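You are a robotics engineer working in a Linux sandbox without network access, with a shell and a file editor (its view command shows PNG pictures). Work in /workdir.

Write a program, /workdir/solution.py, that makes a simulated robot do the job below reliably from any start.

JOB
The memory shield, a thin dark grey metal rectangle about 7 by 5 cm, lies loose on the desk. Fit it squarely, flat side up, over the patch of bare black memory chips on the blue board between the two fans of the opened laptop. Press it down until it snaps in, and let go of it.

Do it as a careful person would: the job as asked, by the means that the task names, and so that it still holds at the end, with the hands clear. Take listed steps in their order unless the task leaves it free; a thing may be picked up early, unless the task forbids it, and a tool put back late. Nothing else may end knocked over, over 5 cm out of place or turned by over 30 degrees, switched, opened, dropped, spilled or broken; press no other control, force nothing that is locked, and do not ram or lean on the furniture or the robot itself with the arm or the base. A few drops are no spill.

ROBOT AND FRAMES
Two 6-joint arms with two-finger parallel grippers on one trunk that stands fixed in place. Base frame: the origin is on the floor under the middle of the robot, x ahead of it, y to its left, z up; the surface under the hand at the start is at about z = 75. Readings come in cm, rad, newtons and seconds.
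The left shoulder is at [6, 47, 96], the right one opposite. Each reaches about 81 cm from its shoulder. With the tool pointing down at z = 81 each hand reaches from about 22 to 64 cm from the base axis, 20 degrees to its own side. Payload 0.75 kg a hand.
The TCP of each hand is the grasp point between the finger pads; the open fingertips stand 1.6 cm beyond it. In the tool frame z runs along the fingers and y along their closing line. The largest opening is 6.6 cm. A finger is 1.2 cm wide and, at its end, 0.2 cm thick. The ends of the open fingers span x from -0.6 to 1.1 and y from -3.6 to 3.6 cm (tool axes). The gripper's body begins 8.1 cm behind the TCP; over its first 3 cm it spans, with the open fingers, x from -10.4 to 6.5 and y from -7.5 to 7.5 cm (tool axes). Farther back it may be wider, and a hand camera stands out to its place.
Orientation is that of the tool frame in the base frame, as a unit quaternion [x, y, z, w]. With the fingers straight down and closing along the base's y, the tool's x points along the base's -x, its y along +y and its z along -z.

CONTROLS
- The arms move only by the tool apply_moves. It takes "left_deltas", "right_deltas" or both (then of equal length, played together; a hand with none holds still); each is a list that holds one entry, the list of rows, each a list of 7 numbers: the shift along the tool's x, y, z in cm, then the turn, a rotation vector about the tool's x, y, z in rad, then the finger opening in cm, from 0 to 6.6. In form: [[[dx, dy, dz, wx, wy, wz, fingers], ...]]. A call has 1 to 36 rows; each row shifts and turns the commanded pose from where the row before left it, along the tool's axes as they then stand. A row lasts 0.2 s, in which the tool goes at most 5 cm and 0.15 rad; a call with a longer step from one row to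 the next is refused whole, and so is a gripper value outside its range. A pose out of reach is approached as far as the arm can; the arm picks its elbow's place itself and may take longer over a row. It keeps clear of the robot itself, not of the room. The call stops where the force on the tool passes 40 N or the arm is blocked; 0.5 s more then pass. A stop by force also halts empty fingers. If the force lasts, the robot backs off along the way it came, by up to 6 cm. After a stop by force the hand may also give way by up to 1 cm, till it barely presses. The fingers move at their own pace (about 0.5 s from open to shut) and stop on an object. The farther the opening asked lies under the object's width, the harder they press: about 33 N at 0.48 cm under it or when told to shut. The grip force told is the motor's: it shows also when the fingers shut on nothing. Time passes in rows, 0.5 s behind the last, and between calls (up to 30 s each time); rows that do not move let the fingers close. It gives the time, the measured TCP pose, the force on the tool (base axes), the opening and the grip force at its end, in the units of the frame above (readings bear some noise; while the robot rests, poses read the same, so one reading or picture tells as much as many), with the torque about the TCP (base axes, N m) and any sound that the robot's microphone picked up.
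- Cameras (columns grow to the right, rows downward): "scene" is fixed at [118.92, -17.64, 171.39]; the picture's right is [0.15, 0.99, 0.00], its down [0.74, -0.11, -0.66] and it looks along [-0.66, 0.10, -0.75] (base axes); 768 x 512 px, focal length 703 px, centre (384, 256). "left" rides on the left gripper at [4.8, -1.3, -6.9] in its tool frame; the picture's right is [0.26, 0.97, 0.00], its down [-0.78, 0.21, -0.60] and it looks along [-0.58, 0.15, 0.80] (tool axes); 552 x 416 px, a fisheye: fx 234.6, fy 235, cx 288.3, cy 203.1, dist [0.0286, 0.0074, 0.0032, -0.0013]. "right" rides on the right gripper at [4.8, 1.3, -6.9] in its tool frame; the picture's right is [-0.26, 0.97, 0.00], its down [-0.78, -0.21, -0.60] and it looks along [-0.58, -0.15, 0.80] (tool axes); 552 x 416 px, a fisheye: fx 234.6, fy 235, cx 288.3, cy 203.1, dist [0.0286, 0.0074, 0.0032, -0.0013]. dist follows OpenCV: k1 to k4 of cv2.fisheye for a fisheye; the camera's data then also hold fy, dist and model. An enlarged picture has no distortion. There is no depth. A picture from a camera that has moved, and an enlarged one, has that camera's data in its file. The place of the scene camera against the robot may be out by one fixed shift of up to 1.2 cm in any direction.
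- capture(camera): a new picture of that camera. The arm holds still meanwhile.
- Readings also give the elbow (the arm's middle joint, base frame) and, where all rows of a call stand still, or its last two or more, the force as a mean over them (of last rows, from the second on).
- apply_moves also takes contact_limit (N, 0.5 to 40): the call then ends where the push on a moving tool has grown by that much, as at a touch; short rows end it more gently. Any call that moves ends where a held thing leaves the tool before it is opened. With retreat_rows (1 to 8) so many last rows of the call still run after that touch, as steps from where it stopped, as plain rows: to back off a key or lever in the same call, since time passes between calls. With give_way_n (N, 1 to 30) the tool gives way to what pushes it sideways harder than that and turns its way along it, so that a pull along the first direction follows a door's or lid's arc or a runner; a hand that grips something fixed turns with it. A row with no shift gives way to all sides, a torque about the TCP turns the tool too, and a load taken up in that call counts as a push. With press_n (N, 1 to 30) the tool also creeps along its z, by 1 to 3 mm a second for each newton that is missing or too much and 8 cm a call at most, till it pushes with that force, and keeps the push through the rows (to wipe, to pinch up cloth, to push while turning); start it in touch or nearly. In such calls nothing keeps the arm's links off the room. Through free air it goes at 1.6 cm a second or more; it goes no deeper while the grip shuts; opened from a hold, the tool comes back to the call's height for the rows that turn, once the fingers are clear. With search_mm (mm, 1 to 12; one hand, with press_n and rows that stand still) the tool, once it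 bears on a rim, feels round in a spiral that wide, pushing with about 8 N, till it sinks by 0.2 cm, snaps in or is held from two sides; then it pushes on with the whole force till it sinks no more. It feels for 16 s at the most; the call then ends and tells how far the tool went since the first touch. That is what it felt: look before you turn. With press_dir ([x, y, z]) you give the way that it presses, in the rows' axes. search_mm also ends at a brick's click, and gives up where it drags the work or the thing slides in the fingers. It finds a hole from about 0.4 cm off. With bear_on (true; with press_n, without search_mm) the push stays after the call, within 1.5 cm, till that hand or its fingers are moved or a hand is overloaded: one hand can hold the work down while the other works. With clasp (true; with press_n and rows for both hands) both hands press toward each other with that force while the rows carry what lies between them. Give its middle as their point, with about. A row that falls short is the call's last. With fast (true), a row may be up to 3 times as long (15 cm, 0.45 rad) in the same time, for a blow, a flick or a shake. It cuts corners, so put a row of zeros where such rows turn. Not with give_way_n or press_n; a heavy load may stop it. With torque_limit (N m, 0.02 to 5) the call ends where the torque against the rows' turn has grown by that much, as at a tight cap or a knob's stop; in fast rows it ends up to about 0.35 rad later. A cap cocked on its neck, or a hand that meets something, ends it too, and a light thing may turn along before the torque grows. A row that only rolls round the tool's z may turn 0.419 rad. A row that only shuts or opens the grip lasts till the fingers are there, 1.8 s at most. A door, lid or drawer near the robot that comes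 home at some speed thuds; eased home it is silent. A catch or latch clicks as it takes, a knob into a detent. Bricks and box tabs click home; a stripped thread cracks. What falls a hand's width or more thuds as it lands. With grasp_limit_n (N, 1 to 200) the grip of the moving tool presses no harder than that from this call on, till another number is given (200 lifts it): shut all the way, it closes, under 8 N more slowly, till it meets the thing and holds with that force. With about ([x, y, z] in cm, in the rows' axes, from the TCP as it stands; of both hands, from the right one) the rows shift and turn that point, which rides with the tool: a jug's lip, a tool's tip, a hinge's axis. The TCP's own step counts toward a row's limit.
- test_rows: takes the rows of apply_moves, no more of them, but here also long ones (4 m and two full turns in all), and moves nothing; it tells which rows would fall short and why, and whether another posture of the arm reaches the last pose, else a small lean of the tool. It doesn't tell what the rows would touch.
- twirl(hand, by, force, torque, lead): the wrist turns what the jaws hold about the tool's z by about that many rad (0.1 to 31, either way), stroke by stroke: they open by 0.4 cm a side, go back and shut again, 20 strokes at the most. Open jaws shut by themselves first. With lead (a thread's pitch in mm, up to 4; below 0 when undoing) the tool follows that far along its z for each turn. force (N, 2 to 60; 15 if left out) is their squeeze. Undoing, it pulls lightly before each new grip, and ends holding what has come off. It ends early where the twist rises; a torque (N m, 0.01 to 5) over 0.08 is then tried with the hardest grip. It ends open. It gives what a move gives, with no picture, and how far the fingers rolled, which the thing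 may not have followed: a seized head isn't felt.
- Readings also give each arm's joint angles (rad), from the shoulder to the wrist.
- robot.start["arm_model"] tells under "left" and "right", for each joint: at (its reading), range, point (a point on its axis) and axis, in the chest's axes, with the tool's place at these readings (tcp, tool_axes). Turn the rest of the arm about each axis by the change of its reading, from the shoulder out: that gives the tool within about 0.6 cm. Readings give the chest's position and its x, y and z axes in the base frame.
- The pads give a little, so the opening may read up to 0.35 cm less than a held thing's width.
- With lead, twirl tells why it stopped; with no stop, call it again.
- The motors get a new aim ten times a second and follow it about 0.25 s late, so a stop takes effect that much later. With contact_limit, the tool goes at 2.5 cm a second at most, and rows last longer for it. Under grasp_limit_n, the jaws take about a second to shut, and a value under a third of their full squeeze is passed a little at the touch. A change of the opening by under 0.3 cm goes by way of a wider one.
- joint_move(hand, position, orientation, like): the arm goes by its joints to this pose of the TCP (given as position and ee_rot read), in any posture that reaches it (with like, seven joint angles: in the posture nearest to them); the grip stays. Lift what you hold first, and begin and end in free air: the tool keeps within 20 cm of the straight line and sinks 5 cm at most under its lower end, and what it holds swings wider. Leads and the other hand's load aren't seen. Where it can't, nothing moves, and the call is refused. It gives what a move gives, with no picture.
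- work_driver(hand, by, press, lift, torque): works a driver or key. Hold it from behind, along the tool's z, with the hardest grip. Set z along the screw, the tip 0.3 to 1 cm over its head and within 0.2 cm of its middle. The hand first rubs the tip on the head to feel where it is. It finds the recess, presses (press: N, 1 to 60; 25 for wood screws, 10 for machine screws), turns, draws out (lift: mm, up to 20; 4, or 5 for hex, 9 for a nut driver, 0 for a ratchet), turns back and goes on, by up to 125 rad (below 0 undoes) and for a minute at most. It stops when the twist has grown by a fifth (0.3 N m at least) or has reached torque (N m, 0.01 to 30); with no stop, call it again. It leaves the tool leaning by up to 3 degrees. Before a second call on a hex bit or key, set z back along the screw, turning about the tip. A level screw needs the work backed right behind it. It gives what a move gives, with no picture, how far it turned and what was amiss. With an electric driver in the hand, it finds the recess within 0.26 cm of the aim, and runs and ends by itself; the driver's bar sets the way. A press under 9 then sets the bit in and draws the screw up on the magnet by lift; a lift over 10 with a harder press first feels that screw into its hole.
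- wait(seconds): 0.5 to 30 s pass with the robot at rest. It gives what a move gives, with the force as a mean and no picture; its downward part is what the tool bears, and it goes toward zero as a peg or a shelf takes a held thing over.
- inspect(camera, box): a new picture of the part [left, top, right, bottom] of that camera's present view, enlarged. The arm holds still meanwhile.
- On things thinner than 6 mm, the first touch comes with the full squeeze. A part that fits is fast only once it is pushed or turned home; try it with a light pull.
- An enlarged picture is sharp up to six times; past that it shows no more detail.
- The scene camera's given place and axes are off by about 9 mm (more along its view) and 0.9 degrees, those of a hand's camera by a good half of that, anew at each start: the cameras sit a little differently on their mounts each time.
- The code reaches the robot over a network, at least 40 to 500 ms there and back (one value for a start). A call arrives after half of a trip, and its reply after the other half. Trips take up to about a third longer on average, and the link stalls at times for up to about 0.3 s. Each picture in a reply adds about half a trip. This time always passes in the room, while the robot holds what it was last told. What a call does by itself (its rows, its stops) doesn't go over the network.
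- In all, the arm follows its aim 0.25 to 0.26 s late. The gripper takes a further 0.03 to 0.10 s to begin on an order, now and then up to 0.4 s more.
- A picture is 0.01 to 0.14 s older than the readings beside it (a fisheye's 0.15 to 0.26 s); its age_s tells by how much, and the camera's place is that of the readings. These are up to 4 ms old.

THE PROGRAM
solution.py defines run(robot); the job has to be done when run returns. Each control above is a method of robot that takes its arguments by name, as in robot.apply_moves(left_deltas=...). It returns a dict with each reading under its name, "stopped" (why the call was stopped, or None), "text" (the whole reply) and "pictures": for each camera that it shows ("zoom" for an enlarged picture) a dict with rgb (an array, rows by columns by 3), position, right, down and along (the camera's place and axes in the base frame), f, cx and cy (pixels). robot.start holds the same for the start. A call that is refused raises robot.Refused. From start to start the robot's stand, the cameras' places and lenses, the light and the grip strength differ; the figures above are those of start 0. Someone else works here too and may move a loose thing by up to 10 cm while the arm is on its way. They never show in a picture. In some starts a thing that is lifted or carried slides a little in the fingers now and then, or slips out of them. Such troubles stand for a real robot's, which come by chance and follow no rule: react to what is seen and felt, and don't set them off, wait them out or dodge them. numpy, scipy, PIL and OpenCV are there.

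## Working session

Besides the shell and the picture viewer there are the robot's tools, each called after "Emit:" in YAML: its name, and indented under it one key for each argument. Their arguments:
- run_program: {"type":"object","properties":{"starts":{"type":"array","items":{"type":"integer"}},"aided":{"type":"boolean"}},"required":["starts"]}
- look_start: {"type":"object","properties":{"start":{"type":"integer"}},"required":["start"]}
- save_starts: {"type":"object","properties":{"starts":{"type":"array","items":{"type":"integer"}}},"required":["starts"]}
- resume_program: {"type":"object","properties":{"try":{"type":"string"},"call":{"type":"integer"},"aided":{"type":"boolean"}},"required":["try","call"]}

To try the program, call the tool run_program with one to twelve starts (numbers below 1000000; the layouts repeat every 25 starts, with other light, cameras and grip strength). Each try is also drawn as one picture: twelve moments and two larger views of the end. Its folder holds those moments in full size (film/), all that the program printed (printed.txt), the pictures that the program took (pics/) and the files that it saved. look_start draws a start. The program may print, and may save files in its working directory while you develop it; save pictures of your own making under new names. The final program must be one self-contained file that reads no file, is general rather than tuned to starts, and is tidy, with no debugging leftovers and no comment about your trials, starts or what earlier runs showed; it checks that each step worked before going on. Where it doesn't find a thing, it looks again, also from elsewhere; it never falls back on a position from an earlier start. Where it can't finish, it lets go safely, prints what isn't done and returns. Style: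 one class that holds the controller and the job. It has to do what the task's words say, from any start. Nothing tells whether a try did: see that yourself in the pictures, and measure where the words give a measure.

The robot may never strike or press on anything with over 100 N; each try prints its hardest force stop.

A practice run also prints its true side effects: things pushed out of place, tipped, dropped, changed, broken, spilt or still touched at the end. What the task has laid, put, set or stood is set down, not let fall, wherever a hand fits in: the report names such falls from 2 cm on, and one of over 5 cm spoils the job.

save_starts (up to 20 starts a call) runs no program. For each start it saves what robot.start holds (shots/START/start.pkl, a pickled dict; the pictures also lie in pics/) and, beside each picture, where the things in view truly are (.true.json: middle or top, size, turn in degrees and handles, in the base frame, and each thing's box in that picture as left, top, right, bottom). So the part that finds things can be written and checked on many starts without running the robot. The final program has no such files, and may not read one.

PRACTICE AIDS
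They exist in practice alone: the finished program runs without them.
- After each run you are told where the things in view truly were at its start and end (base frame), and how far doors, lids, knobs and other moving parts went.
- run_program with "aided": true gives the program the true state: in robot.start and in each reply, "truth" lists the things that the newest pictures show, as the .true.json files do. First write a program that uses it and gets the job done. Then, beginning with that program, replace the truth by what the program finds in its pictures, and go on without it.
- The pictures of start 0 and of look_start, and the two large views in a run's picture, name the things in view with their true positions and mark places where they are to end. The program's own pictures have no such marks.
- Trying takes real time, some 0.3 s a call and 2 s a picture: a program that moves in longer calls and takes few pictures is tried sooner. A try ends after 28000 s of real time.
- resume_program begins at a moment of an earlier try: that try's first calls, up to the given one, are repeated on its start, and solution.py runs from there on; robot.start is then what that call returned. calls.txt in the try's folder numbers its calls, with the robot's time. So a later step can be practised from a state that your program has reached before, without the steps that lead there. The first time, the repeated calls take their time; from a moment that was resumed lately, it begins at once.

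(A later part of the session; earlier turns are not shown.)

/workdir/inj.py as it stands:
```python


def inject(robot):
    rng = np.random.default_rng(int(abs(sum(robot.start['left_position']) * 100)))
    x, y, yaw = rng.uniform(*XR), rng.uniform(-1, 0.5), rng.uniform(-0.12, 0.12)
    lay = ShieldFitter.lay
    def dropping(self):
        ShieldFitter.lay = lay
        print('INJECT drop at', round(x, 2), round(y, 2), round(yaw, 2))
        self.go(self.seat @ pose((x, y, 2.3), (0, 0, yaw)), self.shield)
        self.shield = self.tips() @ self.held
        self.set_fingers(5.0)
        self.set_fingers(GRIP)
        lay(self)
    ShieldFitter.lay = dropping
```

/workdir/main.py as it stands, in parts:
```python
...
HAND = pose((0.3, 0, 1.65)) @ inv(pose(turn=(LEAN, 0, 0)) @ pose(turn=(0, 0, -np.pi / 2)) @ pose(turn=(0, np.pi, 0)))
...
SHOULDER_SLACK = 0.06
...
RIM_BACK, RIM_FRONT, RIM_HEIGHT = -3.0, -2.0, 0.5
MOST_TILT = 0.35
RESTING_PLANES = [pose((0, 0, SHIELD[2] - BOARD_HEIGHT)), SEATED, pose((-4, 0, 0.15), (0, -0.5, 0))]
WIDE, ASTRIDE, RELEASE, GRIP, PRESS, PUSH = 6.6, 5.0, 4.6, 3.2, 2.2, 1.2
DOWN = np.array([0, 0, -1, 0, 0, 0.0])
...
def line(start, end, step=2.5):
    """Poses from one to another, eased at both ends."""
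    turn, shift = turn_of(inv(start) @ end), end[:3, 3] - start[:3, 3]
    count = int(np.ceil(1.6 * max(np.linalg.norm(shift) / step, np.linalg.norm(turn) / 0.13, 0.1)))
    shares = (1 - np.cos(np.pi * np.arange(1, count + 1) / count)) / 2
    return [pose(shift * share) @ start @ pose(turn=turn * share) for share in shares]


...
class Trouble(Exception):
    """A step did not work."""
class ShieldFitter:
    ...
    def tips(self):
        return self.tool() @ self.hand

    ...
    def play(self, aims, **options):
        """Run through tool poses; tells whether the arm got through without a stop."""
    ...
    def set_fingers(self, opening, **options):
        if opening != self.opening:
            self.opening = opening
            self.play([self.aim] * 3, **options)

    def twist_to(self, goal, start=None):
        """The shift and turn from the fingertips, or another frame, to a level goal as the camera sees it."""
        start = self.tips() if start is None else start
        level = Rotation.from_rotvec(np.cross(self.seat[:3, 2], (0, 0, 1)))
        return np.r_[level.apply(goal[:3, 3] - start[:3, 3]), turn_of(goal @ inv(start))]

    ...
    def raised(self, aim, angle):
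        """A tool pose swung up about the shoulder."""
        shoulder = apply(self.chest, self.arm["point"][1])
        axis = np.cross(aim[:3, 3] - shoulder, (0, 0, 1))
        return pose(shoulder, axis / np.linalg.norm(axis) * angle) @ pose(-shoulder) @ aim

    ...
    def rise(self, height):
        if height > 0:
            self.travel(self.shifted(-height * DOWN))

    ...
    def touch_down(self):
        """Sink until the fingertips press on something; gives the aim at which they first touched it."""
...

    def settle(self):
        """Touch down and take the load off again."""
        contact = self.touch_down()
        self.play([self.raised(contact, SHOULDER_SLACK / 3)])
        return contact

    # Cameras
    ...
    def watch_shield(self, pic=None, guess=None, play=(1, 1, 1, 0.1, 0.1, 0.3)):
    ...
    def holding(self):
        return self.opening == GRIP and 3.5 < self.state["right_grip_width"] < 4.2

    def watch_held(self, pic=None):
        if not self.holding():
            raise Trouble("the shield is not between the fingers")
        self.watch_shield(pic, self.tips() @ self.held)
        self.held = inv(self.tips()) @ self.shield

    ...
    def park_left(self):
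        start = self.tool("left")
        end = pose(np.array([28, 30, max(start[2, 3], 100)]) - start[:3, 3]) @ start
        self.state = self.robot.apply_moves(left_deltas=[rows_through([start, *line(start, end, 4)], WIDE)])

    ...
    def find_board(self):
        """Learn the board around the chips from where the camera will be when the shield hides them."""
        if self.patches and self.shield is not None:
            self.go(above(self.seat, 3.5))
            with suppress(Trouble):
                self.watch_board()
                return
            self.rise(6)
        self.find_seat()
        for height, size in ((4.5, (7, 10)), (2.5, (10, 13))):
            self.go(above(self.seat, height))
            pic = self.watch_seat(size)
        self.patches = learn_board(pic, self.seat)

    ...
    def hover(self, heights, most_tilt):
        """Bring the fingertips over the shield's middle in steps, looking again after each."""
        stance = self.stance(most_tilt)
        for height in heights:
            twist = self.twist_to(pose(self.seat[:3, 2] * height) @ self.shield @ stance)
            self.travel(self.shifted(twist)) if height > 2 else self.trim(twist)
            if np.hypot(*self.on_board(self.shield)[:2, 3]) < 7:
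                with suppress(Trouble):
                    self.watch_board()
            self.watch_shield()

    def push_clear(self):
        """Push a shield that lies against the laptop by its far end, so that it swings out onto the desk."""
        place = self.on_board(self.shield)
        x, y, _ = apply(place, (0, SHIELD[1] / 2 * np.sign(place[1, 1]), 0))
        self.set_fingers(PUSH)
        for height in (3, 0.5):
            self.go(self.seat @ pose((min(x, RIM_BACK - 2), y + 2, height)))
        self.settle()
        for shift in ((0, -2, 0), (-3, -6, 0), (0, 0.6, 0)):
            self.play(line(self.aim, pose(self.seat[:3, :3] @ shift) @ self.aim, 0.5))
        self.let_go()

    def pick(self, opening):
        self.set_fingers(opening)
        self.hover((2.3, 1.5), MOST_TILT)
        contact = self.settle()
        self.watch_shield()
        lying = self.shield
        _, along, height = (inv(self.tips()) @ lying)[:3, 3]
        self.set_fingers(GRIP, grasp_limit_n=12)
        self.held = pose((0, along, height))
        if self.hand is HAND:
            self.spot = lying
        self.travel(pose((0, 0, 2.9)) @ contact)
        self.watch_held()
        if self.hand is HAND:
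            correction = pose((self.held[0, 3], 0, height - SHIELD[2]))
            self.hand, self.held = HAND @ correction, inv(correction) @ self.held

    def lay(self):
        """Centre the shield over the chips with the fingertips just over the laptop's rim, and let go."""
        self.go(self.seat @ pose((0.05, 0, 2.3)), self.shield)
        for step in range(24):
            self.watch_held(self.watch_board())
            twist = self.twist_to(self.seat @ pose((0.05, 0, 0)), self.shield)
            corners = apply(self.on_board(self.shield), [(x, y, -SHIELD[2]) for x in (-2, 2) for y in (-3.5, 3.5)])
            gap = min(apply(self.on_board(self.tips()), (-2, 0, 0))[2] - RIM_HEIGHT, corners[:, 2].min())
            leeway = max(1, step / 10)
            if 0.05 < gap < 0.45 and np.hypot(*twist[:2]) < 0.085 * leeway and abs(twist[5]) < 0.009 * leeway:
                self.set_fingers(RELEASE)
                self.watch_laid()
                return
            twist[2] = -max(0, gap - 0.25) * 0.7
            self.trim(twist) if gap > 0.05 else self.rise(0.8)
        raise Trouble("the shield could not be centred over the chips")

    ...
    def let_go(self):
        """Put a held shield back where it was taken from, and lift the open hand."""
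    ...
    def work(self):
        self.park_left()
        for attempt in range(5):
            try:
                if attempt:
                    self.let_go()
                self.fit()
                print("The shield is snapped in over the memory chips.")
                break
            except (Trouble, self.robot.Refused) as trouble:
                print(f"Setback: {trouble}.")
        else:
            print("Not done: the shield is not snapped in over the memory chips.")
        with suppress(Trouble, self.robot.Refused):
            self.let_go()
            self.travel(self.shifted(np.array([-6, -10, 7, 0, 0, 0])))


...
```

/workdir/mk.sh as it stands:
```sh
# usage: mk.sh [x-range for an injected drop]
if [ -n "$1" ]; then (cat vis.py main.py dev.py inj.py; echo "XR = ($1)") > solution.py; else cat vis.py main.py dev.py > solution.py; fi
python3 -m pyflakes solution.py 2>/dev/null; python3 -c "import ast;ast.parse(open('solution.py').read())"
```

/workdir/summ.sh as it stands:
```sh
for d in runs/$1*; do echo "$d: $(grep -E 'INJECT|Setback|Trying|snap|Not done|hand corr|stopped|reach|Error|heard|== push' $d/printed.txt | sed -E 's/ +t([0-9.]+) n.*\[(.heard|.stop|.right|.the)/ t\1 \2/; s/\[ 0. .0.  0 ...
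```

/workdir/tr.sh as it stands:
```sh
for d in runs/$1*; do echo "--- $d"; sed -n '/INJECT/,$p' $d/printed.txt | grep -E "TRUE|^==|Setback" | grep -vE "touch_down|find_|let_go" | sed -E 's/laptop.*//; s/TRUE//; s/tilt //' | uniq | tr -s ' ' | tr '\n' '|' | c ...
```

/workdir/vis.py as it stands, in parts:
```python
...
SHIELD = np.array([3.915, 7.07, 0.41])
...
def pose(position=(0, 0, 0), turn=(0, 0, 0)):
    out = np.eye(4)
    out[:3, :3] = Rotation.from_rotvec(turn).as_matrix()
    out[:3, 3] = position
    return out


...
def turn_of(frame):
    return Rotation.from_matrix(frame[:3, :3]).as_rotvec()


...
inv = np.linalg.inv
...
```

```bash
cd /workdir && cp main.py main3.py && python3 - <<'E'
s=open('main.py').read()
def rep(a,b):
    global s
    assert s.count(a)==1,(a,s.count(a))
    s=s.replace(a,b)
rep('''    def settle(self):
        """Touch down and take the load off again."""
        contact = self.touch_down()
        self.play([self.raised(contact, SHOULDER_SLACK / 3)])
        return contact
''','''    def settle(self, ease=0):
        """Touch down and rest there lightly, or, eased, with no load at all."""
        self.play([self.raised(self.touch_down(), ease)])
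''')
rep('''3.5 < self.state["right_grip_width"] < 4.2''','''GRIP + 0.15 < self.state["right_grip_width"] < SHIELD[0] + 0.3''')
rep('''        """Bring the fingertips over the shield's middle in steps, looking again after each."""
        stance = self.stance(most_tilt)
        for height in heights:
            twist = self.twist_to(pose(self.seat[:3, 2] * height) @ self.shield @ stance)
''','''        """Bring the fingertips over the shield's middle, a little uphill if it leans, looking again after each step."""
        stance = self.stance(most_tilt)
        for height in heights:
            up, normal = self.seat[:3, 2], self.shield[:3, 2]
            twist = self.twist_to(pose(height * up + 0.75 * (up - normal)) @ self.shield @ stance)
''')
rep('''        self.settle()
        for shift in ((0, -2, 0), (-3, -6, 0), (0, 0.6, 0)):
            self.play(line(self.aim, pose(self.seat[:3, :3] @ shift) @ self.aim, 0.5))
        self.let_go()
''','''        self.settle(SHOULDER_SLACK / 3)
        for shift in ((0, -2, 0), (-3, -6, 0), (0, 0.6, 0)):
            self.play(line(self.aim, pose(self.seat[:3, :3] @ shift) @ self.aim, 0.5))
''')
a=s.index('    def pick('); b=s.index('    def lay(')
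s=s[:a]+'''    def pick(self, opening):
        """Grip the shield by its long sides and lift it. The first grip shows where the fingertips truly are."""
        first = self.hand is HAND
        self.set_fingers(opening)
        self.hover((2.3, 1.5) if first else (2.3, 1, 0.3), MOST_TILT)
        self.settle()
        self.watch_shield()
        lying = inv(self.tips()) @ self.shield
        if first:
            self.spot = self.shield
        self.set_fingers(GRIP, grasp_limit_n=18)
        self.held = pose((0, *lying[1:3, 3]), turn_of(lying) * (1, 1, 0))
        self.rise(2.3)
        self.watch_held()
        if first:
            correction = pose((self.held[0, 3], 0, lying[2, 3] - SHIELD[2]))
            self.hand, self.held = HAND @ correction, inv(correction) @ self.held
        if abs(turn_of(self.held)[:2]).max() > 0.15 or self.held[2, 3] < SHIELD[2] / 2:
            raise Trouble("the shield sits badly between the fingers")

'''+s[b:]
rep('''            with suppress(Trouble):
                self.rise(1)
                for height''','''            with suppress(Trouble):
                for height''')
rep('''            self.set_fingers(RELEASE)
        self.rise(3)
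        self.set_fingers(WIDE)
''','''            self.set_fingers(RELEASE)
        self.play(line(self.aim, self.raised(self.aim, 0.1)))
        self.set_fingers(WIDE)
''')
rep('''        self.park_left()
        for attempt in range(5):
            try:
                if attempt:
                    self.let_go()
''','''        for attempt in range(ATTEMPTS):
            try:
                if attempt:
                    self.let_go()
                else:
                    self.park_left()
''')
rep("MOST_TILT = 0.35\n","MOST_TILT = 0.35\nATTEMPTS = 10\n")
open('main.py','w').write(s)
E
sed -i 's/def inject(robot):/def inject(robot):/' inj.py; bash mk.sh "-4.2,-3.0"
```

```text
(no output)
```

Emit:
run_program:
  starts: [0,1,2,5,6,7]
  aided: true

```text
start 0: the program ran to its end; ended at 361 s after 217 calls; force stops 0; side effects: none; picture: runs/023_start0/film.png
truly, at the start (base frame, cm): opened laptop middle [56.9, -7.0, 76.1], turned 90.0 degrees; memory shield middle [40.0, -7.0, 75.2], turned -90.0 degrees; right laptop fan middle [50.0, 5.7, 76.4], turned to -0.0 degrees (shut 0.0, open 360.0); left laptop fan middle [50.1, -15.8, 76.4], turned to -0.0 degrees (shut 0.0, open 360.0); wireless card middle [54.1, -16.7, 76.2], turned 90.0 degrees; opened laptop's lid middle [57.0, -7.0, 75.2], turned to -0.0 degrees (shut 0.0, open 130.0); touchpad module middle [63.8, -5.1, 76.0], turned 90.0 degrees; laptop battery middle [44.7, -44.4, 75.3], turned -166.0 degrees
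truly, at the end (base frame, cm): opened laptop middle [56.9, -7.0, 76.1], turned 90.0 degrees; left laptop fan middle [50.1, -15.8, 76.4], turned to -0.0 degrees (shut 0.0, open 360.0); wireless card middle [54.1, -16.7, 76.2], turned 90.0 degrees; memory shield middle [48.7, -6.0, 76.3], turned -90.0 degrees; opened laptop's lid middle [57.0, -7.0, 75.2], turned to -0.0 degrees (shut 0.0, open 130.0); right laptop fan middle [50.0, 5.7, 76.4], turned to -0.0 degrees (shut 0.0, open 360.0); touchpad module middle [63.8, -5.1, 76.0], turned 90.0 degrees; laptop battery middle [44.7, -44.4, 75.3], turned -166.0 degrees; drive's plug middle [49.7, -52.1, 75.4], turned -180.0 degrees; precision screwdriver middle [80.0, -11.5, 75.9], turned -90.0 degrees; screwdriver's swivel cap middle [80.0, -4.3, 75.9], turned to -0.0 degrees (shut 0.0, open 360.0); grey parts tray middle [74.4, -39.5, 75.9], turned -90.0 degrees; drive lead middle [60.1, -52.2, 75.4]; USB cable middle [63.7, -52.3, 76.8]
truly, parts that move: right laptop fan turns from 0 (shut) to 360 (open) degrees: -0 at the start, -0 to -0 on the way, -0 at the end; left laptop fan turns from 0 (shut) to 360 (open) degrees: -0 at the start, -0 to -0 on the way, -0 at the end; opened laptop's lid turns from 0 (shut) to 130 (open) degrees: -0 at the start, -0 to -0 on the way, -0 at the end; screwdriver's swivel cap turns from 0 (shut) to 360 (open) degrees: -0 at the start, -0 to -0 on the way, -0 at the end
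                                                                                                                                                                                                                                                                                                                                                                                                                                                                                                                                                                                                                                                                                                                                                                                                                                                                                                                                                                                                                                                                                                                                                                                                                                                                                                                                                                                                                                                                                                                                                                                                                                                                                                                                                                                                                                                                                                                                                                                                                                                                                                                                                                                                                                                                                                                                                                                                                                                                                                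                                                                                                end

start 1: the program ran to its end; ended at 142 s after 109 calls; force stops 0; side effects: none; picture: runs/023_start1/film.png
truly, at the start (base frame, cm): opened laptop middle [46.9, -2.0, 76.1], turned 90.0 degrees; right laptop fan middle [40.0, 10.7, 76.4], turned to -0.0 degrees (shut 0.0, open 360.0); memory shield middle [30.0, -2.0, 75.2], turned -90.0 degrees; left laptop fan middle [40.1, -10.8, 76.4], turned to -0.0 degrees (shut 0.0, open 360.0); wireless card middle [44.1, -11.7, 76.2], turned 90.0 degrees; opened laptop's lid middle [47.0, -2.0, 75.2], turned to -0.0 degrees (shut 0.0, open 130.0); touchpad module middle [53.8, -0.1, 76.0], turned 90.0 degrees; laptop battery middle [34.7, -39.4, 75.3], turned -166.0 degrees; drive's plug middle [39.7, -47.1, 75.4], turned -180.0 degrees
truly, at the end (base frame, cm): opened laptop middle [46.9, -2.0, 76.1], turned 90.0 degrees; left laptop fan middle [40.1, -10.8, 76.4], turned to 0.0 degrees (shut 0.0, open 360.0); memory shield middle [38.7, -1.0, 76.3], turned -90.0 degrees; wireless card middle [44.1, -11.7, 76.2], turned 90.0 degrees; opened laptop's lid middle [47.0, -2.0, 75.2], turned to -0.0 degrees (shut 0.0, open 130.0); right laptop fan middle [40.0, 10.7, 76.4], turned to 0.0 degrees (shut 0.0, open 360.0); tiny screw middle [50.3, 4.3, 75.9], turned 90.0 degrees; touchpad module middle [53.9, -0.1, 76.0], turned 90.0 degrees; laptop battery middle [34.7, -39.4, 75.3], turned -166.0 degrees; precision screwdriver middle [70.0, -6.5, 75.9], turned -90.0 degrees; drive's plug middle [39.7, -47.1, 75.4], turned -180.0 degrees; grey parts tray middle [64.4, -34.5, 75.9], turned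 -90.0 degrees; drive lead middle [50.1, -47.2, 75.4]
truly, parts that move: right laptop fan turns from 0 (shut) to 360 (open) degrees: -0 at the start, -0 to -0 on the way, 0 at the end; left laptop fan turns from 0 (shut) to 360 (open) degrees: -0 at the start, -0 to -0 on the way, 0 at the end; opened laptop's lid turns from 0 (shut) to 130 (open) degrees: -0 at the start, -0 to -0 on the way, -0 at the end
                                                                                                                                                                                                                                                                                                                                                                                                                                                                                                                                                                                                                                                                                                                                                                                                                                                                                                                                                                                                                                                                                                                                                                                                                                                                                                                                                                                                                                                                                                                                                                                                                                                                                                                                                                                                                                                                                                                                                                                                                                                                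                                                                                                                                                                                                                                                                                                                                                                                                                                                                                                                                end

start 2: the program ran to its end; ended at 203 s after 146 calls; force stops 0; side effects: none; picture: runs/023_start2/film.png
truly, at the start (base frame, cm): opened laptop middle [51.9, -2.0, 76.1], turned 90.0 degrees; left laptop fan middle [45.1, -10.8, 76.4], turned to -0.0 degrees (shut 0.0, open 360.0); wireless card middle [49.1, -11.7, 76.2], turned 90.0 degrees; right laptop fan middle [45.0, 10.7, 76.4], turned to -0.0 degrees (shut 0.0, open 360.0); memory shield middle [35.0, -2.0, 75.2], turned -90.0 degrees; laptop battery middle [39.7, -39.4, 75.3], turned -166.0 degrees; opened laptop's lid middle [52.0, -2.0, 75.2], turned to -0.0 degrees (shut 0.0, open 130.0); drive's plug middle [44.7, -47.1, 75.4], turned -180.0 degrees; touchpad module middle [58.8, -0.1, 76.0], turned 90.0 degrees; drive lead middle [55.1, -47.2, 75.4]; adapter's barrel plug middle [50.3, -53.1, 78.5], turned 0.0 degrees; USB cable middle [58.7, -47.2, 76.8]; grey parts tray middle [69.4, -34.5, 75.9], turned -90.0 degrees
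truly, at the end (base frame, cm): opened laptop middle [51.9, -2.0, 76.1], turned 90.0 degrees; left laptop fan middle [45.1, -10.8, 76.4], turned to -0.0 degrees (shut 0.0, open 360.0); memory shield middle [43.7, -1.0, 76.3], turned -90.0 degrees; wireless card middle [49.1, -11.7, 76.2], turned 90.0 degrees; opened laptop's lid middle [52.0, -2.0, 75.2], turned to -0.0 degrees (shut 0.0, open 130.0); right laptop fan middle [45.0, 10.7, 76.4], turned to -0.0 degrees (shut 0.0, open 360.0); tiny screw middle [55.3, 4.3, 75.9], turned 90.0 degrees; touchpad module middle [58.9, -0.1, 76.0], turned 90.0 degrees; laptop battery middle [39.7, -39.4, 75.3], turned -166.0 degrees; precision screwdriver middle [75.0, -6.5, 75.9], turned -90.0 degrees; drive's plug middle [44.7, -47.1, 75.4], turned -180.0 degrees; screwdriver's swivel cap middle [75.0, 0.7, 75.9], turned to -0.0 degrees (shut 0.0, open 360.0); grey parts tray middle [69.4, -34.5, 75.9], turned -90.0 degrees; drive lead middle [55.1, -47.2, 75.4]
truly, parts that move: left laptop fan turns from 0 (shut) to 360 (open) degrees: -0 at the start, -0 to -0 on the way, -0 at the end; right laptop fan turns from 0 (shut) to 360 (open) degrees: -0 at the start, -0 to -0 on the way, -0 at the end; opened laptop's lid turns from 0 (shut) to 130 (open) degrees: -0 at the start, -0 to -0 on the way, -0 at the end; screwdriver's swivel cap turns from 0 (shut) to 360 (open) degrees: -0 at the start, -0 to -0 on the way, -0 at the end
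                                                                                                                                                                                                                                                                                                                                                                                                                                                                                                                                                                                                                                                                                                                                                                                                                                                                                                                                                                                                                                                                                                                                                                                                                                                                                                                                                                                                                                                                                                                                                                                                                                                                                                                                                                                                                                                                                                                                                                                                                                                                                                                                                                                                                                                                                                                                                                                                                                                                                                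                                                                                                end

start 5: the program ran to its end; ended at 215 s after 122 calls; force stops 0; side effects: none; picture: runs/023_start5/film.png
truly, at the start (base frame, cm): opened laptop middle [51.9, -2.0, 76.1], turned 90.0 degrees; right laptop fan middle [45.0, 10.7, 76.4], turned to -0.0 degrees (shut 0.0, open 360.0); memory shield middle [35.0, -2.0, 75.2], turned -90.0 degrees; left laptop fan middle [45.1, -10.8, 76.4], turned to -0.0 degrees (shut 0.0, open 360.0); wireless card middle [49.1, -11.7, 76.2], turned 90.0 degrees; laptop battery middle [39.7, -39.4, 75.3], turned -166.0 degrees; opened laptop's lid middle [52.0, -2.0, 75.2], turned to -0.0 degrees (shut 0.0, open 130.0); drive's plug middle [44.7, -47.1, 75.4], turned -180.0 degrees; touchpad module middle [58.8, -0.1, 76.0], turned 90.0 degrees; drive lead middle [55.1, -47.2, 75.4]; adapter's barrel plug middle [50.4, -53.1, 78.5], turned 0.0 degrees; USB cable middle [58.7, -47.2, 76.8]; grey parts tray middle [69.4, -34.5, 75.9], turned -90.0 degrees; adapter lead middle [39.6, -58.7, 78.5]; USB plug middle [69.7, -41.6, 75.3], turned -8.0 degrees; portable hard drive middle [68.5, -46.4, 76.1], turned -91.0 degrees
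truly, at the end (base frame, cm): opened laptop middle [51.9, -2.0, 76.1], turned 90.0 degrees; left laptop fan middle [45.1, -10.8, 76.4], turned to -0.0 degrees (shut 0.0, open 360.0); memory shield middle [43.7, -1.0, 76.3], turned 90.0 degrees; wireless card middle [49.1, -11.7, 76.2], turned 90.0 degrees; opened laptop's lid middle [52.0, -2.0, 75.2], turned to -0.0 degrees (shut 0.0, open 130.0); right laptop fan middle [45.0, 10.7, 76.4], turned to -0.0 degrees (shut 0.0, open 360.0); touchpad module middle [58.9, -0.1, 76.0], turned 90.0 degrees; laptop battery middle [39.7, -39.4, 75.3], turned -166.0 degrees; precision screwdriver middle [75.0, -6.5, 75.9], turned -90.0 degrees; drive's plug middle [44.7, -47.1, 75.4], turned -180.0 degrees; screwdriver's swivel cap middle [75.0, 0.8, 75.9], turned to -0.0 degrees (shut 0.0, open 360.0); grey parts tray middle [69.4, -34.5, 75.9], turned -90.0 degrees; drive lead middle [55.1, -47.2, 75.4]
truly, parts that move: right laptop fan turns from 0 (shut) to 360 (open) degrees: -0 at the start, -0 to -0 on the way, -0 at the end; left laptop fan turns from 0 (shut) to 360 (open) degrees: -0 at the start, -0 to -0 on the way, -0 at the end; opened laptop's lid turns from 0 (shut) to 130 (open) degrees: -0 at the start, -0 to -0 on the way, -0 at the end; screwdriver's swivel cap turns from 0 (shut) to 360 (open) degrees: -0 at the start, -0 to -0 on the way, -0 at the end
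                                                                                                                                                                                                                                                                                                                                                                                                                                                                                                                                                                                                                                                                                                                                                                                                                                                                                                                                                                                                                                                                                                                                                                                                                                                                                                                                                                                                                                                                                                                                                                                                                                                                                                                                                                                                                                                                                                                                                                                                                                                                                                                                                                                                                                                                                                                                                                                                                                                                                                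                                                                                                end

start 6: the program ran to its end; ended at 204 s after 158 calls; force stops 0; side effects: none; picture: runs/023_start6/film.png
truly, at the start (base frame, cm): opened laptop middle [56.9, -7.0, 76.1], turned 90.0 degrees; laptop battery middle [44.7, -44.4, 75.3], turned -166.0 degrees; left laptop fan middle [50.1, -15.8, 76.4], turned to -0.0 degrees (shut 0.0, open 360.0); wireless card middle [54.1, -16.7, 76.2], turned 90.0 degrees; drive's plug middle [49.7, -52.1, 75.4], turned -180.0 degrees; right laptop fan middle [50.0, 5.7, 76.4], turned to -0.0 degrees (shut 0.0, open 360.0); memory shield middle [40.0, -7.0, 75.2], turned -90.0 degrees; drive lead middle [60.1, -52.2, 75.4]; opened laptop's lid middle [57.0, -7.0, 75.2], turned to -0.0 degrees (shut 0.0, open 130.0); adapter's barrel plug middle [55.3, -58.1, 78.5], turned 0.0 degrees; USB cable middle [63.7, -52.3, 76.8]; grey parts tray middle [74.4, -39.5, 75.9], turned -90.0 degrees; adapter lead middle [44.6, -63.7, 78.5]; touchpad module middle [63.8, -5.1, 76.0], turned 90.0 degrees; USB plug middle [74.7, -46.6, 75.3], turned -8.0 degrees; portable hard drive middle [73.5, -51.4, 76.1], turned -91.0 degrees
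truly, at the end (base frame, cm): opened laptop middle [57.0, -7.0, 76.1], turned 90.0 degrees; left laptop fan middle [50.2, -15.8, 76.4], turned to -0.0 degrees (shut 0.0, open 360.0); memory shield middle [48.7, -6.0, 76.3], turned -90.0 degrees; wireless card middle [54.1, -16.7, 76.2], turned 90.0 degrees; opened laptop's lid middle [57.0, -7.0, 75.2], turned to -0.0 degrees (shut 0.0, open 130.0); right laptop fan middle [50.1, 5.7, 76.4], turned to -0.0 degrees (shut 0.0, open 360.0); tiny screw middle [60.3, -0.7, 75.9], turned 90.0 degrees; touchpad module middle [63.9, -5.1, 76.0], turned 90.0 degrees; tiny screw middle [67.4, -9.4, 75.9], turned 90.0 degrees; laptop battery middle [44.7, -44.4, 75.3], turned -166.0 degrees; precision screwdriver middle [80.0, -11.5, 75.9], turned -90.0 degrees; drive's plug middle [49.7, -52.1, 75.4], turned -180.0 degrees; grey parts tray middle [74.4, -39.5, 75.9], turned -90.0 degrees; drive lead middle [60.1, -52.2, 75.4]
truly, parts that move: left laptop fan turns from 0 (shut) to 360 (open) degrees: -0 at the start, -0 to -0 on the way, -0 at the end; right laptop fan turns from 0 (shut) to 360 (open) degrees: -0 at the start, -0 to -0 on the way, -0 at the end; opened laptop's lid turns from 0 (shut) to 130 (open) degrees: -0 at the start, -0 to -0 on the way, -0 at the end; old laptop lid turns from 0 (shut) to 125 (open) degrees: -0 at the start, -0 to -0 on the way, -0 at the end
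                                                                                                                                                                                                                                                                                                                                                                                                                                                                                                                                                                                                                                                                                                                                                                                                                                                                                                                                                                                                                                                                                                                                                                                                                                                                                                                                                                                                                                                                                                                                                                                                                                                                                                                                                                                                                                                                                                                                                                                                                                                                                                                                                                                                                                                                                                                                                                                                                                                                                                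                                                                                                end

start 7: the program ran to its end; ended at 161 s after 116 calls; force stops 0; side effects: none; picture: runs/023_start7/film.png
truly, at the start (base frame, cm): opened laptop middle [46.9, -2.0, 76.1], turned 90.0 degrees; left laptop fan middle [40.1, -10.8, 76.4], turned to -0.0 degrees (shut 0.0, open 360.0); wireless card middle [44.1, -11.7, 76.2], turned 90.0 degrees; opened laptop's lid middle [47.0, -2.0, 75.2], turned to -0.0 degrees (shut 0.0, open 130.0); memory shield middle [30.0, -2.0, 75.2], turned -90.0 degrees; right laptop fan middle [40.0, 10.7, 76.4], turned to -0.0 degrees (shut 0.0, open 360.0); touchpad module middle [53.8, -0.1, 76.0], turned 90.0 degrees; laptop battery middle [34.7, -39.4, 75.3], turned -166.0 degrees; grey parts tray middle [64.4, -34.5, 75.9], turned -90.0 degrees; drive's plug middle [39.7, -47.1, 75.4], turned -180.0 degrees; precision screwdriver middle [70.0, -6.5, 75.9], turned -90.0 degrees; drive lead middle [50.1, -47.2, 75.4]; USB cable middle [53.7, -47.2, 76.8]; screwdriver's swivel cap middle [70.0, 0.8, 75.9], turned to -0.0 degrees (shut 0.0, open 360.0); USB plug middle [64.7, -41.6, 75.3], turned -8.0 degrees; adapter's barrel plug middle [45.3, -53.1, 78.5], turned 0.0 degrees
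truly, at the end (base frame, cm): opened laptop middle [46.9, -2.0, 76.1], turned 90.0 degrees; left laptop fan middle [40.1, -10.8, 76.4], turned to -0.0 degrees (shut 0.0, open 360.0); memory shield middle [38.7, -1.0, 76.3], turned -89.0 degrees; wireless card middle [44.1, -11.7, 76.2], turned 90.0 degrees; opened laptop's lid middle [47.0, -2.0, 75.2], turned to -0.0 degrees (shut 0.0, open 130.0); right laptop fan middle [40.0, 10.7, 76.4], turned to -0.0 degrees (shut 0.0, open 360.0); tiny screw middle [50.3, 4.3, 75.9], turned 90.0 degrees; touchpad module middle [53.9, -0.1, 76.0], turned 90.0 degrees; tiny screw middle [57.4, -4.4, 75.9], turned 90.0 degrees; laptop battery middle [34.7, -39.4, 75.3], turned -166.0 degrees; precision screwdriver middle [70.0, -6.5, 75.9], turned -90.0 degrees; drive's plug middle [39.7, -47.1, 75.4], turned -180.0 degrees; screwdriver's swivel cap middle [70.0, 0.8, 75.9], turned to -0.0 degrees (shut 0.0, open 360.0); grey parts tray middle [64.4, -34.5, 75.9], turned -90.0 degrees; drive lead middle [50.1, -47.2, 75.4]
truly, parts that move: left laptop fan turns from 0 (shut) to 360 (open) degrees: -0 at the start, -0 to -0 on the way, -0 at the end; opened laptop's lid turns from 0 (shut) to 130 (open) degrees: -0 at the start, -0 to -0 on the way, -0 at the end; right laptop fan turns from 0 (shut) to 360 (open) degrees: -0 at the start, -0 to -0 on the way, -0 at the end; screwdriver's swivel cap turns from 0 (shut) to 360 (open) degrees: -0 at the start, -0 to -0 on the way, -0 at the end; tweezers leaf turns from 0 (shut) to 4 (open) degrees: -0 at the start, -0 to -0 on the way, -0 at the end
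                                                                                                                                                                                                                                                                                                                                                                                                                                                                                                                                                                                                                                                                                                                                                                                                                                                                                                                                                                                                                                                                                                                                                                                                                                                                                                                                                                                                                                                                                                                                                                                                                                                                                                                                                                                                                                                                                                                                                                                                                                                                                                                                                                                                                                                                                                                                                                                                                                                                                                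                                                                                                end
```

```bash
cd /workdir && bash summ.sh 023; bash tr.sh 023 1100
```

```text
runs/023_start0:   hand corr [ 0.06 -0.   -1.23]|INJECT drop at -3.83 0.42 0.01|Setback: the shield is not between the fingers.|Setback: the shield is not between the fingers.|Setback: the shield is not between the fingers.|Setback: the shield sits badly between the fingers.|  hand corr [ 0.06 -0.   -1.23]| t344.4 'heard: snap']|OK| last  [0.01 0.02 0.52][0.  0.3 0.5] tips/s lay 26
runs/023_start1:   hand corr [ 0.27 -0.    0.27]|INJECT drop at -3.64 0.43 -0.12|Setback: the shield is not between the fingers.|  hand corr [ 0.27 -0.    0.27]| t126.7 'heard: snap']|OK| last  [0.01 0.03 0.5 ][0.1 0.5 0.1] tips/s lay 14
runs/023_start2:   hand corr [ 0.04 -0.   -0.08]|INJECT drop at -3.16 -0.01 0.08|Setback: the shield is not between the fingers.|Setback: the shield sits badly between the fingers.|  hand corr [ 0.04 -0.   -0.08]| t186.8 'heard: snap']|OK| last  [0.01 0.03 0.53][ 0.1 -0.2  0.3] tip lay 13
runs/023_start5:   hand corr [ 0.39  0.   -0.46]|INJECT drop at -4.13 0.25 -0.0|Setback: the shield is not between the fingers.|== push_clear|Setback: the shield lay against the laptop.|  hand corr [ 0.39  0.   -0.46]| t198.4 'heard: snap']|OK| last  [0.01 0.03 0.56][0.1 0.3 0. ] tips/s lay 8
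runs/023_start6:   hand corr [ 0.45 -0.   -0.19]|INJECT drop at -3.82 -0.01 0.02|Setback: the shield is not between the fingers.|Setback: the shield sits badly between the fingers.| t100.5 'stopped in row 1 (right hand): the held thing left the tool; the commanded pose is now the measured o|  hand corr [ 0.45 -0.   -0.19]| t188.3 'heard: snap']|OK| last  [0.02 0.03 0.5 ][ 0.  -0.1  0.1] tip lay 17
runs/023_start7:   hand corr [-0.18  0.    0.9 ]|INJECT drop at -3.25 0.45 -0.11|Setback: the shield is not between the fingers.|  hand corr [-0.18  0.    0.9 ]| t146.2 'heard: snap']|OK| last  [0.03 0.04 0.51][0.1 0.2 0.9] tips/s lay 16
--- runs/023_start0
== lay| [-3.5 0.5 0.2] -90.0 34 |Setback: the shield is not between the fingers.| [-3.5 0.5 0.2] -90.0 34 |== pick| [-3.5 0.5 0.2] -90.0 34 |Setback: the shield is not between the fingers.| [-3.8 0.8 0. ] -90.0 30 |== pick| [-3.8 0.8 0. ] -90.0 30 |Setback: the shield is not between the fingers.| [-3.7 0.8 0.1] -90.0 31 |== pick| [-3.7 0.8 0.1] -90.0 31 | [-3.3 0.8 2.7] -90.0 33 |Setback: the shield sits badly between the fingers.| [-8.2 -1. -0.9] -89.0 0 |== pick| [-8.2 -1. -0.9] -89.0 0 | [-8.2 -1. 1.4] -90.0 0 |== lay| [-0.5 -0.1 2.4] -90.0 1 | [-0.1 -0.1 1.4] -90.0 1 | [0.1 0.1 1.3] -90.0 0 | [0.1 0.1 1. ] -90.0 0 | [ 0. -0.1 0.7] -91.0 1 | [ 0. -0.1 1.6] -91.0 1 | [0.1 0. 1.2] -90.0 1 | [ 0. -0.1 1. ] -90.0 1 | [0. 0. 0.4] -90.0 0 |== press| [0. 0. 0.4] -90.0 0 |== check| [0. 0. 0.2] -90.0 0 |

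--- runs/023_start1
== lay| [-4.4 1.3 -0.1] -91.0 25 |Setback: the shield is not between the fingers.| [-4.4 1.3 -0.1] -91.0 25 |== pick| [-4.4 1.3 -0.1] -91.0 25 | [-4.3 1.3 2.5] -91.0 27 |== lay| [-0.1 -0.6 1.7] -90.0 1 | [ 0.1 -0.2 1.1] -90.0 1 | [0.1 0.3 1. ] -90.0 1 | [0. 0.1 0.7] -90.0 1 | [-0.1 0. 0.8] -90.0 1 | [0. 0.1 0.8] -90.0 1 | [0. 0. 0.4] -90.0 0 |== press| [0. 0. 0.4] -90.0 0 |== check| [0. 0. 0.2] -90.0 0 |

--- runs/023_start2
== lay| [-4. -0.4 0. ] -91.0 27 |Setback: the shield is not between the fingers.| [-4. -0.4 0. ] -91.0 27 |== pick| [-4. -0.4 0. ] -91.0 27 | [-3.9 -0.5 2.3] -91.0 29 |Setback: the shield sits badly between the fingers.| [-8.2 -0.6 -0.9] -90.0 0 |== pick| [-8.2 -0.6 -0.9] -90.0 0 | [-8.4 -0.8 1.2] -90.0 1 |== lay| [-0.4 0.3 2.3] -90.0 1 | [ 0.1 -0.2 1.4] -90.0 1 | [ 0.2 -0.1 1.1] -90.0 1 | [0.2 0.1 1.1] -90.0 1 | [0. 0. 0.8] -90.0 1 | [0. 0. 0.4] -90.0 0 |== press| [0. 0. 0.4] -90.0 0 |== check| [0. 0. 0.2] -90.0 0 |

--- runs/023_start5
== lay| [-5. 0.7 -0.9] -89.0 0 |Setback: the shield is not between the fingers.| [-5. 0.7 -0.9] -89.0 0 |== push_clear|Setback: the shield lay against the | [-9.6 -5.6 -0.9] -118.0 0 |== pick| [-9.6 -5.6 -0.9] -118.0 0 | [-9.6 -5.6 1.5] -118.0 1 |== lay| [0. 0.2 1.7] 90.0 2 | [-0.1 0.2 1.3] 90.0 1 | [0. 0. 1.1] 90.0 0 | [0. 0. 0.4] 90.0 0 |== press| [0. 0. 0.4] 90.0 0 |== check| [0. 0. 0.2] 90.0 0 |

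--- runs/023_start6
== lay| [-3.9 -0.4 0. ] -90.0 29 |Setback: the shield is not between the fingers.| [-3.9 -0.4 0. ] -90.0 29 |== pick| [-3.9 -0.4 0. ] -90.0 29 | [-4. 0.7 0.2] -95.0 25 |Setback: the shield sits badly between the fingers.| [-4.1 1. 0. ] -90.0 26 |== pick| [-4.1 1. 0. ] -90.0 26 | [-4. 1. 2.4] -91.0 27 |== lay| [-0.1 0.8 2.3] -89.0 0 | [0.1 0.2 1.2] -90.0 2 | [ 0. -0.1 0.9] -90.0 2 | [ 0. -0.1 0.7] -90.0 3 | [ 0. -0.1 0.6] -90.0 3 | [-0.1 0.1 0.4] -90.0 0 |== press| [-0.1 0.1 0.4] -90.0 0 |== check| [-0.1 0. 0.2] -90.0 0 |

--- runs/023_start7
== lay| [-4. 0.5 0. ] -90.0 27 |Setback: the shield is not between the fingers.| [-4. 0.5 0. ] -90.0 27 |== pick| [-4. 0.5 0. ] -90.0 27 | [-4.1 0.7 2.5] -90.0 26 |== lay| [-0.4 0.3 1.8] -90.0 4 | [0. 0. 1.1] -90.0 3 | [0.2 0.3 1.1] -90.0 2 | [ 0.1 -0.2 0.6] -90.0 3 | [ 0.1 -0.1 0.6] -90.0 3 | [0. 0. 0.6] -90.0 3 | [-0.1 0.1 1.5] -89.0 2 | [0. 0.1 1. ] -90.0 2 | [0. 0. 0.9] -90.0 2 | [0. 0. 0.4] -90.0 0 |== press| [0. 0. 0.4] -90.0 0 |== check| [0. 0. 0.2] -89.0 0 |
```

```bash
cd /workdir && sed -n '/INJECT/,$p' runs/023_start0/printed.txt | grep -v -E "fit_|search_|TRUE" | awk '/== pick/{p=1} /Setback/{if(p)print; p=0} p' | cut -c1-150 | head -75
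```

```text
== pick
   t89.3 n3 lag [ 0.09  0.01 -0.35] at [45.54, -7.35, 83.02] F [-18.0, -16.1, 1.3] w 4.96 0.1 
   t92.5 n11 lag [ 0.04 -0.16 -0.66] at [44.85, -7.18, 81.35] F [-0.2, 0.5, 6.0] w 4.96 0.0 
  shield/seat [-3.64  0.46  0.42][  0.3 -33.4   0.1] tips/shield [1.56 0.96 3.09][ 4.  13.2  0.3] tipz 3.87
   t96.8 n7 lag [ 0.39 -0.02 -0.44] at [45.26, -8.11, 78.82] F [-10.9, -11.2, 4.8] w 4.96 0.1 
  shield/seat [-3.62  0.45  0.37][  0.3 -33.4   0.1] tips/shield [0.54 0.02 0.67][ 1.  13.1 -0.1] tipz 1.23
   t100.5 n3 lag [ 0.33 -0.1  -0.41] at [45.62, -8.03, 78.35] F [-13.2, -12.2, 3.9] w 4.96 0.0 
  shield/seat [-3.63  0.44  0.38][  0.4 -33.4   0.1] tips/shield [0.6  0.11 0.1 ][ 0.5 12.8 -0.4] tipz 0.79
== touch_down
   t103.9 n2 lag [ 0.26 -0.11 -0.51] at [45.69, -8.02, 78.2] F [-6.7, -6.1, 4.7] w 4.96 0.0 
   t105.2 n2 lag [ 0.25 -0.12 -0.53] at [45.7, -8.01, 77.98] F [-5.5, -6.4, 5.6] w 4.96 0.0 
   t106.4 n2 lag [ 0.23 -0.1  -0.54] at [45.72, -8.03, 77.74] F [-5.5, -4.5, 5.0] w 4.96 0.1 
   t107.6 n2 lag [ 0.23 -0.13 -0.54] at [45.72, -8.0, 77.49] F [-5.1, -5.4, 5.7] w 4.96 0.0 
   t108.9 n2 lag [ 0.22 -0.13 -0.76] at [45.73, -8.0, 77.46] F [-7.7, -5.8, 9.2] w 4.99 0.5 
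   t110.1 n2 lag [ 0.2  -0.14 -1.  ] at [45.75, -7.99, 77.46] F [-9.4, -8.9, 13.4] w 5.02 1.0 
   t111.5 n2 lag [ 0.19 -0.15 -1.25] at [45.76, -7.98, 77.46] F [-11.1, -10.8, 15.7] w 5.03 1.1 
   t112.7 n2 lag [ 0.16 -0.17 -1.47] at [45.79, -7.96, 77.43] F [-13.0, -12.4, 19.1] w 5.03 1.0 
   t113.8 n1 lag [ 0.16 -0.16 -0.47] at [45.79, -7.97, 77.42] F [-4.6, -3.5, 7.7] w 4.99 1.4 
  shield/seat [-3.53  0.47  0.38][  0.4 -33.6   0.1] tips/shield [ 0.2   0.17 -0.73][ 0.6 12.8 -0.1] tipz -0.12
   t116.7 n3 lag [ 0.18 -0.08 -0.49] at [45.77, -8.05, 77.44] F [-9.3, -9.4, 3.1] w 3.22 0.1 
   t119.2 n8 lag [ 0.04 -0.1  -0.58] at [45.91, -8.03, 79.83] F [-6.0, -6.3, 3.8] w 3.22 0.2 
Setback: the shield is not between the fingers.
== pick
   t146.5 n3 lag [ 0.15  0.02 -0.36] at [45.08, -6.94, 83.17] F [-10.0, -9.5, 2.7] w 4.97 0.0 
   t149.6 n11 lag [-0.19 -0.12 -0.84] at [44.78, -6.91, 81.39] F [3.7, 1.5, 5.7] w 4.97 0.0 
  shield/seat [-3.95  0.78  0.31][  0.3 -29.3   0.1] tips/shield [1.6  0.94 3.23][4.4 9.  0.2] tipz 3.91
   t154.2 n7 lag [ 0.13  0.09 -0.4 ] at [44.97, -7.89, 78.47] F [-10.7, -12.5, 4.0] w 4.97 0.1 
  shield/seat [-3.94  0.74  0.26][  0.5 -29.2   0.2] tips/shield [ 0.35 -0.04  0.52][0.7 9.1 0. ] tipz 0.89
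   t157.6 n2 lag [ 0.13  0.11 -0.4 ] at [45.25, -7.85, 78.23] F [-11.4, -14.1, 3.5] w 4.97 0.0 
  shield/seat [-3.94  0.75  0.26][  0.3 -29.2   0.2] tips/shield [ 0.53 -0.02  0.18][ 0.5  8.6 -0.3] tipz 0.67
== touch_down
   t161.1 n2 lag [ 0.14  0.12 -0.41] at [45.24, -7.86, 77.99] F [-10.9, -11.9, 4.2] w 4.97 0.0 
   t162.4 n2 lag [ 0.16  0.12 -0.43] at [45.22, -7.86, 77.76] F [-8.9, -9.2, 4.5] w 4.97 0.0 
   t163.8 n2 lag [ 0.11  0.11 -0.48] at [45.27, -7.85, 77.57] F [-5.9, -7.1, 5.3] w 4.97 0.1 
   t165.0 n2 lag [ 0.12  0.1  -0.61] at [45.26, -7.84, 77.45] F [-9.2, -10.1, 7.3] w 4.98 0.0 
   t166.3 n2 lag [ 0.09  0.08 -0.86] at [45.29, -7.82, 77.45] F [-9.8, -10.3, 10.5] w 4.99 0.4 
   t167.6 n2 lag [ 0.07  0.06 -1.11] at [45.31, -7.8, 77.45] F [-13.1, -14.0, 14.8] w 5.0 0.7 
   t168.9 n2 lag [ 0.04  0.01 -1.36] at [45.34, -7.75, 77.45] F [-15.5, -16.1, 18.6] w 5.02 1.3 
   t170.0 n1 lag [ 0.04  0.01 -0.36] at [45.34, -7.75, 77.45] F [-5.0, -6.3, 6.4] w 5.0 0.7 
  shield/seat [-3.85  0.74  0.27][  0.6 -29.4   0.1] tips/shield [ 0.18  0.1  -0.53][0.1 8.8 0.1] tipz -0.1
   t172.8 n3 lag [-0.05 -0.04 -0.56] at [45.43, -7.7, 77.65] F [-3.4, -4.0, 6.5] w 3.37 6.3 
   t175.3 n8 lag [-0.06 -0.03 -0.63] at [45.44, -7.71, 80.02] F [-8.3, -8.8, 1.9] w 3.16 0.1 
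Setback: the shield is not between the fingers.
== pick
   t201.0 n3 lag [ 0.06  0.04 -0.43] at [45.27, -7.02, 82.94] F [-4.8, -3.7, 3.3] w 4.99 0.0 
   t204.1 n11 lag [-0.17 -0.09 -0.79] at [44.77, -6.92, 81.31] F [1.6, 0.2, 4.0] w 4.99 0.0 
  shield/seat [-3.83  0.79  0.35][  0.4 -30.6   0.1] tips/shield [1.5  0.86 3.12][ 3.7 10.7  0.6] tipz 3.8
   t208.5 n7 lag [ 0.25  0.09 -0.46] at [44.98, -7.81, 78.65] F [-9.0, -8.9, 4.8] w 4.99 0.1 
  shield/seat [-3.83  0.78  0.3 ][  0.3 -30.7   0.2] tips/shield [ 0.34 -0.04  0.65][ 0.7 10.7  0.5] tipz 1.03
   t212.2 n3 lag [ 0.2   0.09 -0.37] at [45.4, -7.75, 78.23] F [-10.4, -11.2, 5.5] w 4.99 0.0 
  shield/seat [-3.84  0.78  0.29][  0.3 -30.4   0.1] tips/shield [0.54 0.06 0.09][ 0.5 10.  -0.5] tipz 0.65
== touch_down
   t215.8 n2 lag [ 0.05 -0.   -0.59] at [45.55, -7.66, 78.2] F [-3.4, -4.5, 6.1] w 4.99 0.1 
   t217.1 n2 lag [ 0.1   0.03 -0.5 ] at [45.5, -7.69, 77.86] F [-7.4, -8.0, 4.8] w 4.99 0.1 
   t218.4 n2 lag [ 0.05 -0.02 -0.62] at [45.55, -7.64, 77.74] F [-5.5, -4.6, 5.5] w 4.99 0.1 
   t219.7 n2 lag [ 0.08  0.02 -0.57] at [45.52, -7.68, 77.44] F [-5.8, -5.8, 6.7] w 4.99 0.2 
   t221.0 n2 lag [ 0.07  0.01 -0.82] at [45.53, -7.67, 77.44] F [-7.8, -7.3, 10.8] w 5.01 0.6 
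   t222.4 n2 lag [ 0.05 -0.   -1.07] at [45.55, -7.66, 77.44] F [-8.6, -9.1, 13.7] w 5.03 0.9 
   t223.7 n2 lag [ 0.   -0.03 -1.35] at [45.6, -7.63, 77.48] F [-10.6, -11.8, 16.5] w 5.03 1.2 
   t225.0 n2 lag [-0.05 -0.09 -1.58] at [45.65, -7.57, 77.46] F [-7.8, -8.1, 18.4] w 5.03 1.3 
   t226.0 n1 lag [-0.04 -0.09 -0.58] at [45.64, -7.57, 77.45] F [-5.5, -6.8, 5.9] w 5.0 0.1 
  shield/seat [-3.74  0.77  0.29][  0.4 -30.7   0. ] tips/shield [ 0.34  0.28 -0.66][ 0.7  9.5 -0.3] tipz -0.1
   t228.6 n3 lag [ 0.06 -0.15 -0.53] at [45.54, -7.51, 77.4] F [-0.1, 0.3, 4.3] w 3.83 15.3 
   t231.2 n8 lag [ 0.01 -0.02 -0.61] at [45.59, -7.64, 79.78] F [-8.9, -8.3, 2.1] w 3.83 16.3 
  shield/seat [-3.6   0.72  2.9 ][  1.6 -32.7  -0.2] tips/shield [-0.11  0.18 -0.74][-0.4 11.8 -0.3] tipz 2.22
Setback: the shield sits badly between the fingers.
== pick
   t276.7 n3 lag [-0.07 -0.08 -0.67] at [40.69, -8.86, 81.89] F [1.4, 0.7, 4.0] w 4.95 0.1 
   t278.1 n3 lag [-0.17 -0.19 -0.88] at [40.93, -8.71, 80.14] F [3.3, 3.0, 6.2] w 4.95 0.1 
  shield/seat [-7.72 -0.44 -1.18][ 0.2 -0.2 -0.5] tips/shield [0.06 0.13 2.55][-0.2 -0.2  0.5] tipz 1.37
   t280.6 n5 lag [-0.06 -0.19 -0.85] at [40.8, -8.82, 78.57] F [-1.6, -0.1, 6.1] w 4.95 0.1 
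  shield/seat [-7.64 -0.46 -1.16][ 0.2 -0.1 -0.6] tips/shield [-0.09 -0.01  0.96][-0.3  0.3  0.2] tipz -0.2
   t282.7 n3 lag [ 0.09 -0.11 -0.71] at [40.74, -8.89, 77.78] F [-4.9, -3.6, 5.1] w 4.95 0.0 
  shield/seat [-7.61 -0.48 -1.15][ 0.2  0.  -0.7] tips/shield [-0.14 -0.1   0.15][-0.6  0.3  0.1] tipz -1.0
== touch_down
```

```bash
cd /workdir && sed -n '/INJECT/,$p' runs/023_start6/printed.txt | grep -v -E "fit_|search_|TRUE" | awk '/== pick/{p=1} /Setback/{if(p)print; p=0} p' | cut -c1-150 | head -26
```

```text
== pick
   t77.5 n3 lag [-0.08  0.17 -0.26] at [44.68, -6.48, 81.86] F [-13.8, -13.9, 1.4] w 5.05 0.1 
   t80.3 n11 lag [-0.34 -0.16 -0.7 ] at [44.72, -6.19, 80.33] F [1.2, 1.9, 4.6] w 5.05 0.0 
  shield/seat [-4.03 -0.43  0.23][  0.3 -27.8   0. ] tips/shield [1.86 0.   1.87][ 0.3  7.2 -0.8] tipz 2.75
   t83.1 n4 lag [-0.35  0.03 -0.58] at [44.33, -6.38, 78.81] F [-1.5, -2.7, 5.1] w 5.05 0.1 
  shield/seat [-4.02 -0.42  0.24][  0.3 -27.7  -0. ] tips/shield [ 0.73 -0.19  0.72][-0.5  7.8 -0.1] tipz 1.22
   t85.6 n3 lag [-0.25  0.05 -0.55] at [44.25, -6.22, 78.19] F [-3.6, -3.4, 5.2] w 5.05 0.2 
  shield/seat [-4.04 -0.42  0.2 ][  0.5 -28.   -0.1] tips/shield [ 0.42 -0.03  0.2 ][-0.4  8.2  0.1] tipz 0.57
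== touch_down
   t87.9 n2 lag [-0.27  0.01 -0.56] at [44.27, -6.18, 77.95] F [-2.4, -3.7, 5.9] w 5.05 0.1 
   t88.9 n2 lag [-0.25 -0.   -0.64] at [44.25, -6.17, 77.78] F [-1.3, -2.2, 5.0] w 5.05 0.2 
   t89.9 n2 lag [-0.25  0.01 -0.61] at [44.25, -6.18, 77.51] F [-3.0, -2.9, 5.9] w 5.05 0.0 
   t90.9 n2 lag [-0.26  0.01 -0.77] at [44.26, -6.18, 77.42] F [-2.6, -3.2, 7.7] w 5.08 0.3 
   t91.9 n2 lag [-0.29 -0.01 -1.03] at [44.29, -6.16, 77.43] F [-6.1, -6.6, 12.1] w 5.06 0.5 
   t92.9 n2 lag [-0.3  -0.03 -1.27] at [44.3, -6.14, 77.43] F [-9.7, -10.5, 13.7] w 5.08 0.1 
   t93.9 n2 lag [-0.33 -0.06 -1.51] at [44.33, -6.11, 77.42] F [-11.0, -12.2, 18.6] w 5.08 0.6 
   t94.7 n1 lag [-0.3  -0.06 -0.51] at [44.3, -6.11, 77.41] F [-2.0, -2.0, 4.8] w 5.01 0.1 
  shield/seat [-4.05 -0.37  0.19][  0.6 -28.1  -0. ] tips/shield [ 0.1   0.06 -0.5 ][-0.4  8.1  0.3] tipz -0.2
   t96.7 n3 lag [-0.18 -0.05 -0.46] at [44.18, -6.12, 77.36] F [-1.1, -0.4, 3.7] w 3.85 15.9 
   t98.9 n8 lag [-0.15 -0.06 -0.44] at [44.15, -6.11, 79.64] F [-10.1, -12.0, 3.3] w 3.36 0.0 
  shield/seat [-3.75 -0.21  1.82][  7.2 -66.8  -4.6] tips/shield [ 0.19 -0.15  0.15][-5.8 47.3  5.5] tipz 2.02
Setback: the shield sits badly between the fingers.
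== pick
   t138.0 n3 lag [ 0.09 -0.03 -0.57] at [44.33, -5.26, 81.89] F [-16.8, -17.5, 1.7] w 5.02 0.1 
   t141.0 n12 lag [-0.26 -0.31 -0.85] at [44.6, -4.85, 80.08] F [-1.1, -2.8, 4.2] w 5.02 0.0 
  shield/seat [-4.23  0.96  0.19][  0.5 -25.8  -0.4] tips/shield [ 1.78 -0.02  1.72][ 0.4  5.2 -1.1] tipz 2.52
```

```bash
cd /workdir && python3 - <<'E'
s=open('main.py').read()
def rep(a,b):
    global s
    assert s.count(a)==1,(a,s.count(a))
    s=s.replace(a,b)
rep('''        """Touch down and rest there lightly, or, eased, with no load at all."""''','''        """Touch down and go back to where the touch began, or by an angle at the shoulder above that."""''')
rep('''        self.settle()
        self.watch_shield()
        lying''','''        self.settle(-0.008)
        self.watch_shield()
        lying''')
rep("grasp_limit_n=18","grasp_limit_n=20")
open('main.py','w').write(s)
E
bash mk.sh "-3.9,-2.6"
```

```text
(no output)
```

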